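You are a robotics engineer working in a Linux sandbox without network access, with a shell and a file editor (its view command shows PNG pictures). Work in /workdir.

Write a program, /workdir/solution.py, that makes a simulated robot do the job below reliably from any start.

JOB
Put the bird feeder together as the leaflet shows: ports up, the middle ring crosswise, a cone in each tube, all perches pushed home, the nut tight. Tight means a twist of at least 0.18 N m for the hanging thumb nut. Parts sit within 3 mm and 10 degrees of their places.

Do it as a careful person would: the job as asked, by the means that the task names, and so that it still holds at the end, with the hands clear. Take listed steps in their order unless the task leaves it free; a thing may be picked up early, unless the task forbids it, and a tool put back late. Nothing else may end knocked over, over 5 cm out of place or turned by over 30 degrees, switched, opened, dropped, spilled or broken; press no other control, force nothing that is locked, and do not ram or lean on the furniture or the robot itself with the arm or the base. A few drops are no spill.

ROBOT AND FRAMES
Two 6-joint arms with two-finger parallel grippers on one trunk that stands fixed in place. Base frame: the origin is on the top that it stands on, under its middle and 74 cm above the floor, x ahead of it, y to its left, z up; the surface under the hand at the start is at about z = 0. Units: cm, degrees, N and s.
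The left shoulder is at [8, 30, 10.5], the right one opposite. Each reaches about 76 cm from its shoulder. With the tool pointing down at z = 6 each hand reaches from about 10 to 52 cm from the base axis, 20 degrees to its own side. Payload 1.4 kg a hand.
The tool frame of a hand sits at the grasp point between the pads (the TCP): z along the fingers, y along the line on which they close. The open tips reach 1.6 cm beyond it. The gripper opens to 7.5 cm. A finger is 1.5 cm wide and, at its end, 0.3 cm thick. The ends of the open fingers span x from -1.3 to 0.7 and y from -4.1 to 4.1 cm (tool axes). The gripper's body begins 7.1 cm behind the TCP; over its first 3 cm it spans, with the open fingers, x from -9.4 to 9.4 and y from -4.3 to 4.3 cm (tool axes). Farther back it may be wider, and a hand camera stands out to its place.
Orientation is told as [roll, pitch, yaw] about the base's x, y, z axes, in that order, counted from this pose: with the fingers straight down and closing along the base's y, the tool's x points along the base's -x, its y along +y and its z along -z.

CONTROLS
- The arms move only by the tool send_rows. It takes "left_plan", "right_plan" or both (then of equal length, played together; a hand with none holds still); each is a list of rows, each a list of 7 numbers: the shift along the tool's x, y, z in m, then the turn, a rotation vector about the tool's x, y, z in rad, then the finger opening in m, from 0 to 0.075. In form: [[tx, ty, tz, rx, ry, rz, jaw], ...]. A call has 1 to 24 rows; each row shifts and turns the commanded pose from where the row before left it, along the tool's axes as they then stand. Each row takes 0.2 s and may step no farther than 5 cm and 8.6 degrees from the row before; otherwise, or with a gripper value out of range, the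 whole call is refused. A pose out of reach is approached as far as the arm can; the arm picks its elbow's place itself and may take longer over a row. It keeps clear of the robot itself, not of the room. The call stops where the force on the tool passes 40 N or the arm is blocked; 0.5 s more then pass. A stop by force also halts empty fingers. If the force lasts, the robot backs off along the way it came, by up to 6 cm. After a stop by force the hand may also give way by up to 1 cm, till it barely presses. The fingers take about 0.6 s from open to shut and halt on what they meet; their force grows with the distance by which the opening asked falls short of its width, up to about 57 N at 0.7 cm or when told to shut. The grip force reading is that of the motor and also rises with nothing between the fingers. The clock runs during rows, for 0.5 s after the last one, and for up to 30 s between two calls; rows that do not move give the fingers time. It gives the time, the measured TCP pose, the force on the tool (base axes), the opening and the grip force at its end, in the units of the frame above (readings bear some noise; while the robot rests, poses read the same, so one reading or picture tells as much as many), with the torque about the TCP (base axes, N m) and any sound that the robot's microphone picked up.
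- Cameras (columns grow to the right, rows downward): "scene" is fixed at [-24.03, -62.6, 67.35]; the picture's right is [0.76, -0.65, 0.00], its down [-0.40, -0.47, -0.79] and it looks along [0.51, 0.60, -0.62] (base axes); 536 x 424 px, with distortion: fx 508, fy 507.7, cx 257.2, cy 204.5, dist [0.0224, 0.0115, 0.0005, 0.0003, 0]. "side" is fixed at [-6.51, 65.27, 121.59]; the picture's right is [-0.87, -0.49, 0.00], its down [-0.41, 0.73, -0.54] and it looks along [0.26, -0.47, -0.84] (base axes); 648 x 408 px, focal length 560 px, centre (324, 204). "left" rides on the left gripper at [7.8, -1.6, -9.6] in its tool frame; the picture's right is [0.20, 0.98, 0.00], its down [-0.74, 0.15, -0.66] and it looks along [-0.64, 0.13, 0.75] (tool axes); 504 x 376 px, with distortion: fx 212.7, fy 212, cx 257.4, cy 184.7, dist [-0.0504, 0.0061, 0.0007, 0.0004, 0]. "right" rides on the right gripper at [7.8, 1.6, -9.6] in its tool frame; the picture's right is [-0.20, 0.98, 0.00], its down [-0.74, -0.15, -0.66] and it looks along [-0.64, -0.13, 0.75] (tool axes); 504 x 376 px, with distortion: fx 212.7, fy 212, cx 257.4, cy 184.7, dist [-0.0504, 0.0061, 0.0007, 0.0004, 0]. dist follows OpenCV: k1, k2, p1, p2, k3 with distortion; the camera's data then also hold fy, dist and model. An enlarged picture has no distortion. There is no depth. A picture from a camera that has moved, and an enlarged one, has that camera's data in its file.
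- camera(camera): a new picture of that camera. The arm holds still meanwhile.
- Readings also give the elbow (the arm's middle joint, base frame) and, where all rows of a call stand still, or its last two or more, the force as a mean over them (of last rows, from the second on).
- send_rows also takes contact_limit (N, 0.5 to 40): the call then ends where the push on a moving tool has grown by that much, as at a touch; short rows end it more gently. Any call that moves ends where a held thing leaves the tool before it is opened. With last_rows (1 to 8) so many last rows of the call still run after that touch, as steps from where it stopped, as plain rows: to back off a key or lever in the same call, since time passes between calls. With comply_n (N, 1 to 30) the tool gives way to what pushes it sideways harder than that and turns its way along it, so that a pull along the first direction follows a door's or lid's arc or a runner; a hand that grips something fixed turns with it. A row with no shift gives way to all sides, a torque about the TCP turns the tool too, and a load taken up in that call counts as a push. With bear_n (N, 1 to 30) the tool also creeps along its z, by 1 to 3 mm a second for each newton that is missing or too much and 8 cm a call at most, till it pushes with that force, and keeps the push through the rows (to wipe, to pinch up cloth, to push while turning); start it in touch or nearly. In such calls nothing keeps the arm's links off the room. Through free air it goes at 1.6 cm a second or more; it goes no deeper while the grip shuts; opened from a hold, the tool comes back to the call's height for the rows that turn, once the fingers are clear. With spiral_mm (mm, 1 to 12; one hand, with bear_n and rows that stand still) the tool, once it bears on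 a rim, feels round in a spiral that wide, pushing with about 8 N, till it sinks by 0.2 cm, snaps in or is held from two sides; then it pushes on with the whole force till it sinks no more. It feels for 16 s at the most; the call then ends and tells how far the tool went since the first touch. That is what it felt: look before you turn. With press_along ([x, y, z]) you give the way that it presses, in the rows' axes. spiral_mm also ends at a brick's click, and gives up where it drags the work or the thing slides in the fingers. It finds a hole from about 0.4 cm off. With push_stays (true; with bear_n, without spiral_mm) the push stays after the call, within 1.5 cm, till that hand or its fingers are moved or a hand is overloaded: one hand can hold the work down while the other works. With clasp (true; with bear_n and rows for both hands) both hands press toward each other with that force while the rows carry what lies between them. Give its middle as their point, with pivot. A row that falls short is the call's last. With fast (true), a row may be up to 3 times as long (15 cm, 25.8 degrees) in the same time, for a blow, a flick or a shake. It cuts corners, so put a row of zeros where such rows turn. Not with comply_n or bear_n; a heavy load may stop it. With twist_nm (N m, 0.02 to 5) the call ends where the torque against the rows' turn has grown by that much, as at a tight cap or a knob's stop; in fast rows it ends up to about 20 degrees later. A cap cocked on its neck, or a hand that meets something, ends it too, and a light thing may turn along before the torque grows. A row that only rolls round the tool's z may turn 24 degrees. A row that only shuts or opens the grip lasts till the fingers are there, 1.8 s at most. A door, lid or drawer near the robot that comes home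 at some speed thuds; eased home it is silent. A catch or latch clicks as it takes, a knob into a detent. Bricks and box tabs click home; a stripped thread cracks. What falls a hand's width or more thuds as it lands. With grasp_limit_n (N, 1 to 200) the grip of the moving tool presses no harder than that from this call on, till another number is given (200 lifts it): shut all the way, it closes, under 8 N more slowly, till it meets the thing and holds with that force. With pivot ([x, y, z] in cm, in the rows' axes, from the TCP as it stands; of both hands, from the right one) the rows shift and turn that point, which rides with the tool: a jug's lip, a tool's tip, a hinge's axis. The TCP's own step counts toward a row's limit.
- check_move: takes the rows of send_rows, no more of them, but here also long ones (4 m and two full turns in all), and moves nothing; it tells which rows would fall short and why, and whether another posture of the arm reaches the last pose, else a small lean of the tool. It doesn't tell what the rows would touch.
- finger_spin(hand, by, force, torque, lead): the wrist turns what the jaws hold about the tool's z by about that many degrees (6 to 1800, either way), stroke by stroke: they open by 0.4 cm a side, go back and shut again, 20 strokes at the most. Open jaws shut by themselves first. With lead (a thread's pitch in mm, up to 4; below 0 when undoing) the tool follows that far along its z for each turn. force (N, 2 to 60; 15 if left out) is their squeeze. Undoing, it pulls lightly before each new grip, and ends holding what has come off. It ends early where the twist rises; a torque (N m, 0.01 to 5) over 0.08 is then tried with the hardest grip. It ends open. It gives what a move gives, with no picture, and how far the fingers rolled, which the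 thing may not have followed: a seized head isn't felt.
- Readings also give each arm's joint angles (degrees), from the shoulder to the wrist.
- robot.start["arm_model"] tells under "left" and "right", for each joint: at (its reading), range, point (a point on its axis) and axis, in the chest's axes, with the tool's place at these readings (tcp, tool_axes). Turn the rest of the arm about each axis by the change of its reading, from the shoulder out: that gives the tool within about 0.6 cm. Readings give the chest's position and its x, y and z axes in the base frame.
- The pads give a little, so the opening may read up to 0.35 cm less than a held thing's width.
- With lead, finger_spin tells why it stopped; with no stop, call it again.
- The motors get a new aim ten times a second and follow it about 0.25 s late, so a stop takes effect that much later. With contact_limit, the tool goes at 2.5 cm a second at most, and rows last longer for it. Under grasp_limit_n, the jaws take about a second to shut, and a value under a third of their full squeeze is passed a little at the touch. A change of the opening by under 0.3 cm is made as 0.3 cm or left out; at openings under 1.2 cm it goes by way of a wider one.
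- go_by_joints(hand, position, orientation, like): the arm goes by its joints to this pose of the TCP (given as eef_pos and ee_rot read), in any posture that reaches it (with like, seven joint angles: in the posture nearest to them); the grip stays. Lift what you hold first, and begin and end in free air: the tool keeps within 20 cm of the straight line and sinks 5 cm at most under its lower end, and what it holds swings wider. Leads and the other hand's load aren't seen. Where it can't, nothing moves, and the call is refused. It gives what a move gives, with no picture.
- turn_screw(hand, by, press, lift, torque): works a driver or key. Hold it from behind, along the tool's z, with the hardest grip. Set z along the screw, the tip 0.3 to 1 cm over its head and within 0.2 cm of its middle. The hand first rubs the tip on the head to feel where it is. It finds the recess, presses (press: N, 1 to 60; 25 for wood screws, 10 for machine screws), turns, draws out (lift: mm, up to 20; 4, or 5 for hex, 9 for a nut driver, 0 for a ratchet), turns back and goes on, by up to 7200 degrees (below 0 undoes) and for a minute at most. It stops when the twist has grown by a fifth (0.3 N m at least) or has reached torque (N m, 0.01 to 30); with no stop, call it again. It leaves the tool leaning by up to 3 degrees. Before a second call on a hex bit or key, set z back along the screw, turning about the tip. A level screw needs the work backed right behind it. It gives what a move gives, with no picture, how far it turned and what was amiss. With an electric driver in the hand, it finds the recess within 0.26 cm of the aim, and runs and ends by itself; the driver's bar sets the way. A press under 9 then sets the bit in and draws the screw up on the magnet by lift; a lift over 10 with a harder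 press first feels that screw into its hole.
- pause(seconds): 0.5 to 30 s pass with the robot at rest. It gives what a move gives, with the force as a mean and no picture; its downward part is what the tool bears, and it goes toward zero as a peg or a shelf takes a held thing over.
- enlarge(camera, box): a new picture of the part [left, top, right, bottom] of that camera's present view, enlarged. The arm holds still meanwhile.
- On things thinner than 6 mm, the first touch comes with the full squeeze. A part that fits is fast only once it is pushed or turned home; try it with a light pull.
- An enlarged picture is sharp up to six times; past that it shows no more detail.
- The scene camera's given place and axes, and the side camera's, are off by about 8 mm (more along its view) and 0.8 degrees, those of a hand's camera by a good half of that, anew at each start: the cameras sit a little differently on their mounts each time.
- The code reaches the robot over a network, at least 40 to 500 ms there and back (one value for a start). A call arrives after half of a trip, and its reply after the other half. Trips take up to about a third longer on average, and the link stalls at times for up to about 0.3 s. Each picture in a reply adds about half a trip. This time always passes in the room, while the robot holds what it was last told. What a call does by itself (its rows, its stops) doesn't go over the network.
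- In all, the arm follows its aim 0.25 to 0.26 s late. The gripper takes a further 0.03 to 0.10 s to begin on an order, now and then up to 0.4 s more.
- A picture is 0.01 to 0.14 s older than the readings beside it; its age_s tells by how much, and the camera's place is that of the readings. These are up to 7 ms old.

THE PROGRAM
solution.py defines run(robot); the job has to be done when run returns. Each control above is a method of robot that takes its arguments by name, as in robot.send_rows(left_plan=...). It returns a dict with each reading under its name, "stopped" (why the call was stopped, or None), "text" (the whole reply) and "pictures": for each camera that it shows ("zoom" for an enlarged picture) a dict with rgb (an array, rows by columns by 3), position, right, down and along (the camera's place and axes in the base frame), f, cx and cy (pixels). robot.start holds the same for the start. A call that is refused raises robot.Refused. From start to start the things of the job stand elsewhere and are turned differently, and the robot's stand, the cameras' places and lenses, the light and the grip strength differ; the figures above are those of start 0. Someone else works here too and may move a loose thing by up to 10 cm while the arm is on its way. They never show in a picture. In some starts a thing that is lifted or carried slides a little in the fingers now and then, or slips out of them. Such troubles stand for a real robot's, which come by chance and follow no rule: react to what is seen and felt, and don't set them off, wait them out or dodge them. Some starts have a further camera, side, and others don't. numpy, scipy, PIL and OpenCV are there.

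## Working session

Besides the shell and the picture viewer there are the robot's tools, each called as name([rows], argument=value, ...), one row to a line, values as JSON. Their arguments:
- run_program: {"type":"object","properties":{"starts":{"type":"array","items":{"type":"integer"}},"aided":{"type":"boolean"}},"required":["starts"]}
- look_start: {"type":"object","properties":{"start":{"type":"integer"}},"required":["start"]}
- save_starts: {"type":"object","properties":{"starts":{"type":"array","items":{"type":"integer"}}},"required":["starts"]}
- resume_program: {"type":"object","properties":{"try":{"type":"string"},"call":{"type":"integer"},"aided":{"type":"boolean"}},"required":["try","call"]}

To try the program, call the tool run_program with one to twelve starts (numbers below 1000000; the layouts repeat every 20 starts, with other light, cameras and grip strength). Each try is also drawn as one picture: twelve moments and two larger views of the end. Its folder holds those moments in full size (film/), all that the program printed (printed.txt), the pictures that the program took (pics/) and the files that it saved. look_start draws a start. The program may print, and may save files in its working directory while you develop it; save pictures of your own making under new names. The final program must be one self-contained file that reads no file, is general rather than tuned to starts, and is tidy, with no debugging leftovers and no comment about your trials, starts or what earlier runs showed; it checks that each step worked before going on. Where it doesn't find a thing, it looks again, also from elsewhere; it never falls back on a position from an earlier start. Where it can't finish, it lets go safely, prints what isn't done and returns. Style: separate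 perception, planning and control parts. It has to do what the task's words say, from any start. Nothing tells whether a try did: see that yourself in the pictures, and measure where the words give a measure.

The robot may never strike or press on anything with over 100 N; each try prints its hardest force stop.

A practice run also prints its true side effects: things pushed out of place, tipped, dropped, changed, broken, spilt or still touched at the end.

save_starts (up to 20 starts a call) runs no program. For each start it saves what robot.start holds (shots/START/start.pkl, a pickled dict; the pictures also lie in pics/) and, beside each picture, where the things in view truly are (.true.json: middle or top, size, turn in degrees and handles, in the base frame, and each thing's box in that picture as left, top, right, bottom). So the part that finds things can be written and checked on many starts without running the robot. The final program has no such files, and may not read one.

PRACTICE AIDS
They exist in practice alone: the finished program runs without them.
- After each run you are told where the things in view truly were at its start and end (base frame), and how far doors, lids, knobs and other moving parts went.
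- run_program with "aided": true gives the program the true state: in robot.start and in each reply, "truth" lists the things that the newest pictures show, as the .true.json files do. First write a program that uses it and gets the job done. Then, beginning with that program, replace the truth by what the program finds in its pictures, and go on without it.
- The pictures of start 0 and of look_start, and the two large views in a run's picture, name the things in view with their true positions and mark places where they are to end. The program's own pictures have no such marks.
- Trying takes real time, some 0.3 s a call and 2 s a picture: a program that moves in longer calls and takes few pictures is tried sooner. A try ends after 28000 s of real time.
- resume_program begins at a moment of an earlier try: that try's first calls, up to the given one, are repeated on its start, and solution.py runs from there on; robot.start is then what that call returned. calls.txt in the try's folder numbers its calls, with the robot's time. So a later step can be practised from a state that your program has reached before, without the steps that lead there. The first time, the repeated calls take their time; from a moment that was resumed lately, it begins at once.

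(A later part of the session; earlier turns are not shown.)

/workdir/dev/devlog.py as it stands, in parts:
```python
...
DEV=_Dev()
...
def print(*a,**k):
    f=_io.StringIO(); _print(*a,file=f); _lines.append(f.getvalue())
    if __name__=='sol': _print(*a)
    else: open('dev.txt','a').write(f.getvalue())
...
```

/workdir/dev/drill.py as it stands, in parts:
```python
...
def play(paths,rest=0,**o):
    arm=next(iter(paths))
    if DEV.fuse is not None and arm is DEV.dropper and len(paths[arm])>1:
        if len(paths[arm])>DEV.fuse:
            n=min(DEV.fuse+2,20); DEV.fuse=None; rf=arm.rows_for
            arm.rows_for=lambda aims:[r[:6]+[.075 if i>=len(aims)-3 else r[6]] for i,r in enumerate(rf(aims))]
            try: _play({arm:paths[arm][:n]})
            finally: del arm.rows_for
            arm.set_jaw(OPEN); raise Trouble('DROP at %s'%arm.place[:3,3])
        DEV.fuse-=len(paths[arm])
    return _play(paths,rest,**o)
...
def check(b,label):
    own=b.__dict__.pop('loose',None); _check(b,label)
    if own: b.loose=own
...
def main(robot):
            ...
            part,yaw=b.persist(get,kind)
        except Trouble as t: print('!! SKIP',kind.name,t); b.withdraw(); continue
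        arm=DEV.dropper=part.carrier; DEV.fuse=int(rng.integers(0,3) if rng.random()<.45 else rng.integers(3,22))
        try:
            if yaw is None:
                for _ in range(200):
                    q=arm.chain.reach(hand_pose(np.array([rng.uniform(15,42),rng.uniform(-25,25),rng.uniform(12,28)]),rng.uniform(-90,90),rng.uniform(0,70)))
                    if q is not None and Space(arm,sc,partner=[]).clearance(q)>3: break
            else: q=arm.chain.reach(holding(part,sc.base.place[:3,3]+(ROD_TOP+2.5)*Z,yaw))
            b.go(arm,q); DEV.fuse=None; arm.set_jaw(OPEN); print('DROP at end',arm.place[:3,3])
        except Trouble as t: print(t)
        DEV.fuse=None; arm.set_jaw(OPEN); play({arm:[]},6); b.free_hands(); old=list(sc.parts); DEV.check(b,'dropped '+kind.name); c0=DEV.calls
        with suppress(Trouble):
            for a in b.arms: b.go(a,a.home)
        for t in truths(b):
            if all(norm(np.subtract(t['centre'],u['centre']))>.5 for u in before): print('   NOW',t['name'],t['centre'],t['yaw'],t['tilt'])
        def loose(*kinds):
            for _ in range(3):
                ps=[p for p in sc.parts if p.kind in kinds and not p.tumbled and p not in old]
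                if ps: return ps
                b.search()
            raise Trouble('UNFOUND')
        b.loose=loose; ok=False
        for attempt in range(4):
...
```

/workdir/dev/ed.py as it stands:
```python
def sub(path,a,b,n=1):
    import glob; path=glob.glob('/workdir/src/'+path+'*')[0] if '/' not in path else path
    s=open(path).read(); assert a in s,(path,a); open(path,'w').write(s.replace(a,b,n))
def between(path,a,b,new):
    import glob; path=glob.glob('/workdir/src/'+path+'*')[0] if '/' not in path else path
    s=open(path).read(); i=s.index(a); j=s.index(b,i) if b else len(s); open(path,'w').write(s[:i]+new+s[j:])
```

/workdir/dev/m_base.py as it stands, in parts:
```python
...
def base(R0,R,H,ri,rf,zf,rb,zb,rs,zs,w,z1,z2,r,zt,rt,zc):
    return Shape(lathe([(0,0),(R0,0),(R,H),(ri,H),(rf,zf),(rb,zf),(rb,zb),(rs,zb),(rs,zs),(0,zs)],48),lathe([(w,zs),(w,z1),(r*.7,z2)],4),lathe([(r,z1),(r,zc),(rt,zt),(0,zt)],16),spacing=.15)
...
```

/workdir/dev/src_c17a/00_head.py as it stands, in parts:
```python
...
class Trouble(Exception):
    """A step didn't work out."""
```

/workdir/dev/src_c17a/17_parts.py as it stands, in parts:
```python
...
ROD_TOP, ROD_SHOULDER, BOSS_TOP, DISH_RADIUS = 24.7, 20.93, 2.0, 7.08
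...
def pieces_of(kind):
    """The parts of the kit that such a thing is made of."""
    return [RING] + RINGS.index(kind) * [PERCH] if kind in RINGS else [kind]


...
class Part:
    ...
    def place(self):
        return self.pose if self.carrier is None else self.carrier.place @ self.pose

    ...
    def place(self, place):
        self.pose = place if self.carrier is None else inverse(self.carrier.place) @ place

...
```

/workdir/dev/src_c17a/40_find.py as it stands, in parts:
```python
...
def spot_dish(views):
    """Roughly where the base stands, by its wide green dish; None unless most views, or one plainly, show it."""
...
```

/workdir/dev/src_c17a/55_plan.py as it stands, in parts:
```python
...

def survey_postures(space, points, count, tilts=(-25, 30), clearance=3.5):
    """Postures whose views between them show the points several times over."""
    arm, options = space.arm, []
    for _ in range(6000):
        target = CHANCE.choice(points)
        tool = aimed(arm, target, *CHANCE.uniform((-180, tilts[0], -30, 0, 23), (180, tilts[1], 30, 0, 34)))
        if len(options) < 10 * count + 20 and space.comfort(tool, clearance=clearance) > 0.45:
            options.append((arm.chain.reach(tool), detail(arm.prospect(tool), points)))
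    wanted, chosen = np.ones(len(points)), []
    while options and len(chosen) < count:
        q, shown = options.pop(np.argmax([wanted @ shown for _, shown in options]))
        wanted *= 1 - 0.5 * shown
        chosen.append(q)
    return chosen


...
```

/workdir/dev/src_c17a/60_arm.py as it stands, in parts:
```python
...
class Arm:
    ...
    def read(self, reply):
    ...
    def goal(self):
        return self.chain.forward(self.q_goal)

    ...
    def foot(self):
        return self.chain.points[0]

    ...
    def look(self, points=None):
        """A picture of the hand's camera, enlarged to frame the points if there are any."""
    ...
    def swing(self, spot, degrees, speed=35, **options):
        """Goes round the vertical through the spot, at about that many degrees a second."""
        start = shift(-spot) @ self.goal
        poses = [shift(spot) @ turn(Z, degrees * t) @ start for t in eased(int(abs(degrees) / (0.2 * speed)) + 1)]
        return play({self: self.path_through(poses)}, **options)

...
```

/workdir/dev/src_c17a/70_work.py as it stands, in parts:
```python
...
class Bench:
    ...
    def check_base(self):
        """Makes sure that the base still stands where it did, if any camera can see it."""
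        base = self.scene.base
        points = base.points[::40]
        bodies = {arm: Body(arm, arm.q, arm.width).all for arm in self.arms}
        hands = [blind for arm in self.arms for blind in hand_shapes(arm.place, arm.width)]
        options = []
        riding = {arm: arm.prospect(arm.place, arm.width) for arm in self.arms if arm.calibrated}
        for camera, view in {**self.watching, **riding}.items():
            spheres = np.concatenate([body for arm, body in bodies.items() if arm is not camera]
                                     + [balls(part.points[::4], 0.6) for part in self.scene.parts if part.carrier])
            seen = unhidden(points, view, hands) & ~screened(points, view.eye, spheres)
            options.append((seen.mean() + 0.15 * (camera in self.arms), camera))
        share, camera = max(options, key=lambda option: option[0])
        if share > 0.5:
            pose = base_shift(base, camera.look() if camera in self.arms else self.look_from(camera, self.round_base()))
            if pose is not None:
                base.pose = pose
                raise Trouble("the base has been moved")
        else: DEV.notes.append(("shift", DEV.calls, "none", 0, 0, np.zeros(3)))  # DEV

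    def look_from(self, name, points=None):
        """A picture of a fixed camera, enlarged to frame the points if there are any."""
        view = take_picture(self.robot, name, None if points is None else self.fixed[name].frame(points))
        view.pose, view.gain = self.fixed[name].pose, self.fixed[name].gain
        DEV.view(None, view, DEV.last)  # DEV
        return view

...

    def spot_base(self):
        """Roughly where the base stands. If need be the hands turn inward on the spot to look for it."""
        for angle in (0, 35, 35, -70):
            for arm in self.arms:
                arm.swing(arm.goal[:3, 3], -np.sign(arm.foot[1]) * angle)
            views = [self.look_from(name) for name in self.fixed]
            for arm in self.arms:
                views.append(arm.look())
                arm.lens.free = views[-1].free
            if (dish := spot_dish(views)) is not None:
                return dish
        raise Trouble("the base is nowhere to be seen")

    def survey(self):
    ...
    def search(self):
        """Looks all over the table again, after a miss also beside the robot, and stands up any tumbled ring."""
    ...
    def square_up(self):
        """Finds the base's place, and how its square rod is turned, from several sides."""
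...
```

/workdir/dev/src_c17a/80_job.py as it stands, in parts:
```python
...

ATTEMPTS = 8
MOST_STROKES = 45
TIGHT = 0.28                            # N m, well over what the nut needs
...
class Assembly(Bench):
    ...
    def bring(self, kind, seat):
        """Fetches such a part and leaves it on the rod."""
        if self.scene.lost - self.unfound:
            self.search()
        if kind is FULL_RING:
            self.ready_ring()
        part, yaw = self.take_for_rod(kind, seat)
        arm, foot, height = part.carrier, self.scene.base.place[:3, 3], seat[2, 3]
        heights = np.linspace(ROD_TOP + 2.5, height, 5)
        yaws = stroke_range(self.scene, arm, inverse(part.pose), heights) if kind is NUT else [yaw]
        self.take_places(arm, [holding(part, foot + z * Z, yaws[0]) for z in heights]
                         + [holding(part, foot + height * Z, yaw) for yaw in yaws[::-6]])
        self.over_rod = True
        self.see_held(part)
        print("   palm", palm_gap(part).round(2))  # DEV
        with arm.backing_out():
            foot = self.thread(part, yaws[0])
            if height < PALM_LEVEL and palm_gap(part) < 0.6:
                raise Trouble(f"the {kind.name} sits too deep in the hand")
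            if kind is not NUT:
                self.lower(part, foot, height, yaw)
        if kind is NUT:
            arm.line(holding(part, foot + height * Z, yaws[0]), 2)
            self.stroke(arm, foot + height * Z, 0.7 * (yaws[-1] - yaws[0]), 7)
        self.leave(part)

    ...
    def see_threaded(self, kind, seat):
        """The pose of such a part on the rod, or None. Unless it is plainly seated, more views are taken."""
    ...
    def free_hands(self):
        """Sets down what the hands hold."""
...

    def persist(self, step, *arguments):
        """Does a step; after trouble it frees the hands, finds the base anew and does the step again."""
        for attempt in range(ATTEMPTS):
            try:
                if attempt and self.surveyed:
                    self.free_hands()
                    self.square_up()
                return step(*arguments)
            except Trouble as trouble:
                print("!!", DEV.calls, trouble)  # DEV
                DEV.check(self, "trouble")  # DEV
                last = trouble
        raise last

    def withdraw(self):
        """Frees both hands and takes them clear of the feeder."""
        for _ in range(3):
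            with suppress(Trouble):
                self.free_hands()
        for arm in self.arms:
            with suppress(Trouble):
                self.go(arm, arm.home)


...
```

View /workdir/dev/m.png

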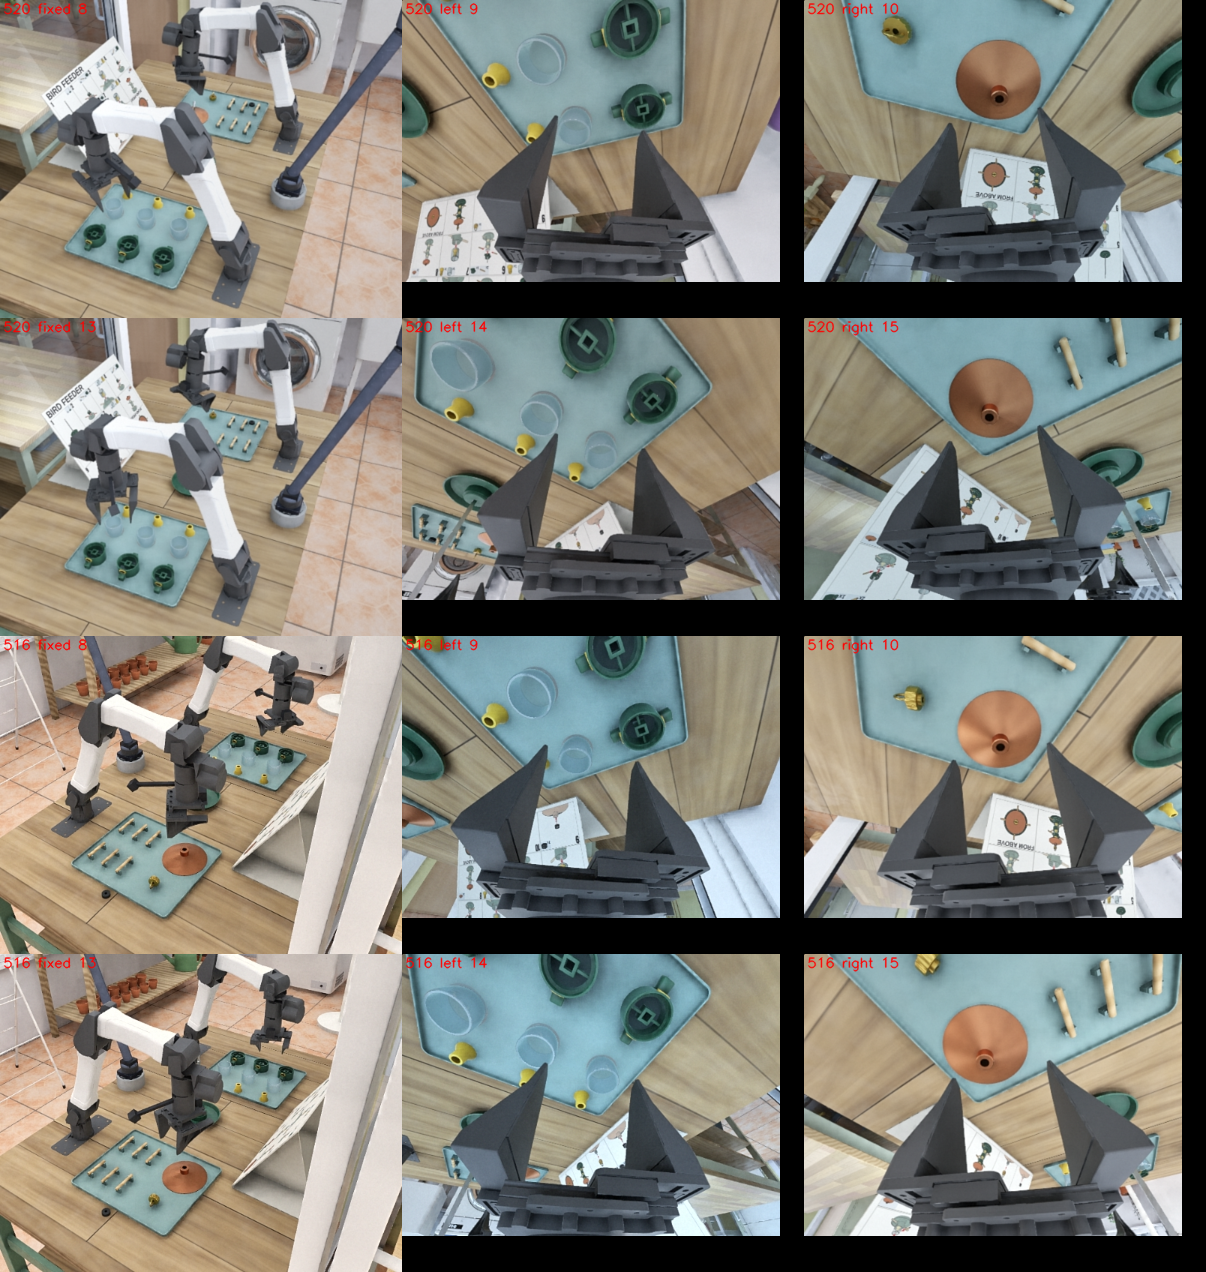

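```bash
cd /workdir/dev; cat > e47.py <<'E'
from ed import *
between('70','    def spot_base(','    def survey','''    def spot_base(self):
        """Roughly where the base stands. If need be the hands turn inward on the spot to look for it."""
        views = []
        for angle in (0, 40, 12, 12, 12, -76):
            for arm in self.arms:
                arm.swing(arm.goal[:3, 3], -np.sign(arm.foot[1]) * angle, rest=1)
                views.append(arm.look())
                arm.lens.free = views[-1].free
            if (dish := spot_dish([self.look_from(name) for name in self.fixed] + views)) is not None:
                return dish
        raise Trouble("the base is nowhere to be seen")

''')
sub('70','share, camera = max(options, key=lambda option: option[0])','share, camera = max(options, key=lambda option: option[0], default=(0, None))')
sub('80','''        if self.scene.lost - self.unfound:
            self.search()
''','''        if self.scene.lost - self.unfound:
            self.search()
            if self.unfound[pieces_of(kind)[0]] and self.see_threaded(kind, seat) is not None:
                return                  # it has fallen onto the rod
''')
s=open('drill.py').read()
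s=s.replace("sc.base.place[:3,3]+(ROD_TOP+2.5)*Z,yaw))","sc.base.place[:3,3]+(ROD_TOP+2.5)*Z+np.sign(arm.foot[1])*rng.uniform(7,14)*Y,yaw))")
s=s.replace("    arm=next(iter(paths))\n","    arm=next(iter(paths))\n    if _time.time()-DEV.t0>2500: raise KeyError('TIME')\n").replace('>2750','>2150')
open('drill.py','w').write(s)
E
PYTHONPATH=.:$PYTHONPATH python3 e47.py; cd ..; grep -n "max(\|min(" src/*.py | grep -v "DEV" | grep -E "key=|for .* in" | cut -c1-190
```

```text
src/17_parts.py:183:        return min(self.kind.rests[:2], key=lambda rest: abs(rest[2, 2] - self.origin[2, 2]))
src/17_parts.py:245:        top_ring = max(part.pose[2, 3] for part in self.mounted if part.kind is FULL_RING)
src/17_parts.py:279:        flat = min(options, key=lambda option: norm(option[:3, 2:] - pose[:3, 2:]))
src/30_fit.py:146:    return max(matches, key=lambda match: match[0])
src/40_find.py:126:    return max(guesses, key=lambda guess: guess.support + 0.015 * guess.pose[2, 2])
src/40_find.py:142:    best = max(guesses, key=lambda guess: guess.support)
src/40_find.py:232:            best = max(best, spots[np.abs((spots - a) @ normal) < 0.7], key=len)
src/40_find.py:348:    _, offset, pose = max(options, key=lambda option: option[0])
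src/40_find.py:427:    return max(matches, key=lambda match: match[0] + tint(BASE, match[1], views))[1]
src/50_space.py:130:            return min(margin, *(gap + 0.04 * margin * travel(end, q) for end, gap in ends))
src/50_space.py:140:                branch = min(trees[k], key=lambda way: travel(way[-1], spot))
src/55_plan.py:20:            best, values = max((best, values), (merit(step), step), key=lambda peak: peak[0])
src/55_plan.py:22:    best, values = max(peaks, key=lambda peak: peak[0])
src/55_plan.py:51:        q, shown = options.pop(np.argmax([wanted @ shown for _, shown in options]))
src/55_plan.py:61:        order.append(left.pop(np.argmin([travel(order[-1], q) for q in left])))
src/55_plan.py:223:    return max(options, key=lambda option: option[0])
src/55_plan.py:263:    return max(runs, key=len, default=[0])
src/55_plan.py:290:        ease *= min(spaces[arm].comfort(hand, OPEN, 0.6) for hand in (tool, holding(held, seat[:3, 3], yaw)))
src/55_plan.py:292:    return max(options, key=lambda option: option[0])[1:]
src/55_plan.py:306:        for angle in range(0, 360, max(part.kind.period, 10)):
src/55_plan.py:310:    best = max(options, key=lambda option: option[0])
src/60_arm.py:178:            self.aim = min(line, key=lambda aim: norm(difference(aim, self.told) / doubt(1, 10)))
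src/70_work.py:29:        if min(arms_gap(arm, q, other.q) for q in postures) < 2.5:
src/70_work.py:70:        share, camera = max(options, key=lambda option: option[0], default=(0, None))
src/70_work.py:137:        front = max(arm.motors.forward(arm.home)[0, 3] for arm in self.arms) + 13
src/70_work.py:168:        scene.trays = max(find_trays(views, scene.base), scene.trays, key=len)
src/70_work.py:229:        best = max(rods, key=lambda rod: rod.support, default=guess)
src/70_work.py:237:            apart = min([40] + [angle_between(eye - middle, view.eye - middle) for view in views])
src/80_job.py:95:        most = min(most, *(arm.strength(socket[:3, 2], socket[:3, 3]) for arm in self.arms))
src/80_job.py:359:            self.see_base(max(self.arms, key=lambda arm: norm(arm.place[:2, 3] - base.middle[:2])))
src/80_job.py:376:        yaws, arm, tilt = max(options, key=lambda option: len(option[0]))
```

```bash
cd /workdir; cat src/00_head.py; grep -n "class Trouble" -A4 src/*.py; cd dev; cat > e48.py <<'E'
from ed import *
between('80','    def persist(','    def withdraw','''    def persist(self, step, *arguments):
        """Does a step; after a setback it frees the hands, finds the base anew and does the step again."""
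        for attempt in range(ATTEMPTS):
            try:
                if attempt and self.surveyed:
                    self.free_hands()
                    self.square_up()
                return step(*arguments)
            except SETBACKS as setback:
                print("!!", DEV.calls, setback, "" if isinstance(setback, Trouble) else _tb.format_exc())  # DEV
                DEV.check(self, "trouble")  # DEV
                print(f"Setback: {setback}.")
                last = setback
        raise Trouble(last)

''')
sub('80','''ATTEMPTS = 8
''','''SETBACKS = Trouble, ValueError, IndexError      # the latter two where views show too little to reckon with
ATTEMPTS = 8
''')
sub('80','''            with suppress(Trouble):
                self.free_hands()
        for arm in self.arms:
            with suppress(Trouble):''','''            with suppress(*SETBACKS):
                self.free_hands()
        for arm in self.arms:
            with suppress(*SETBACKS):''')
E
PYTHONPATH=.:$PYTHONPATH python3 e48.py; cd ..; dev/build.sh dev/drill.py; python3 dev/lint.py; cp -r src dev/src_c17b
```

```text
"""Assembles the bird feeder with two arms. Lengths are in cm, poses are 4 x 4 matrices."""
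import copy
import itertools
from collections import Counter
from contextlib import contextmanager, suppress
from dataclasses import dataclass, field, replace
from functools import cached_property

import cv2
import numpy as np
from scipy.spatial import cKDTree
from scipy.spatial.distance import cdist
from scipy.spatial.transform import Rotation


class Trouble(Exception):
    """A step didn't work out."""

src/00_head.py:16:class Trouble(Exception):
src/00_head.py-17-    """A step didn't work out."""
src/00_head.py-18-
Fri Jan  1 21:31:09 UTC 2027
UNDEFINED persist _tb
unused []
```

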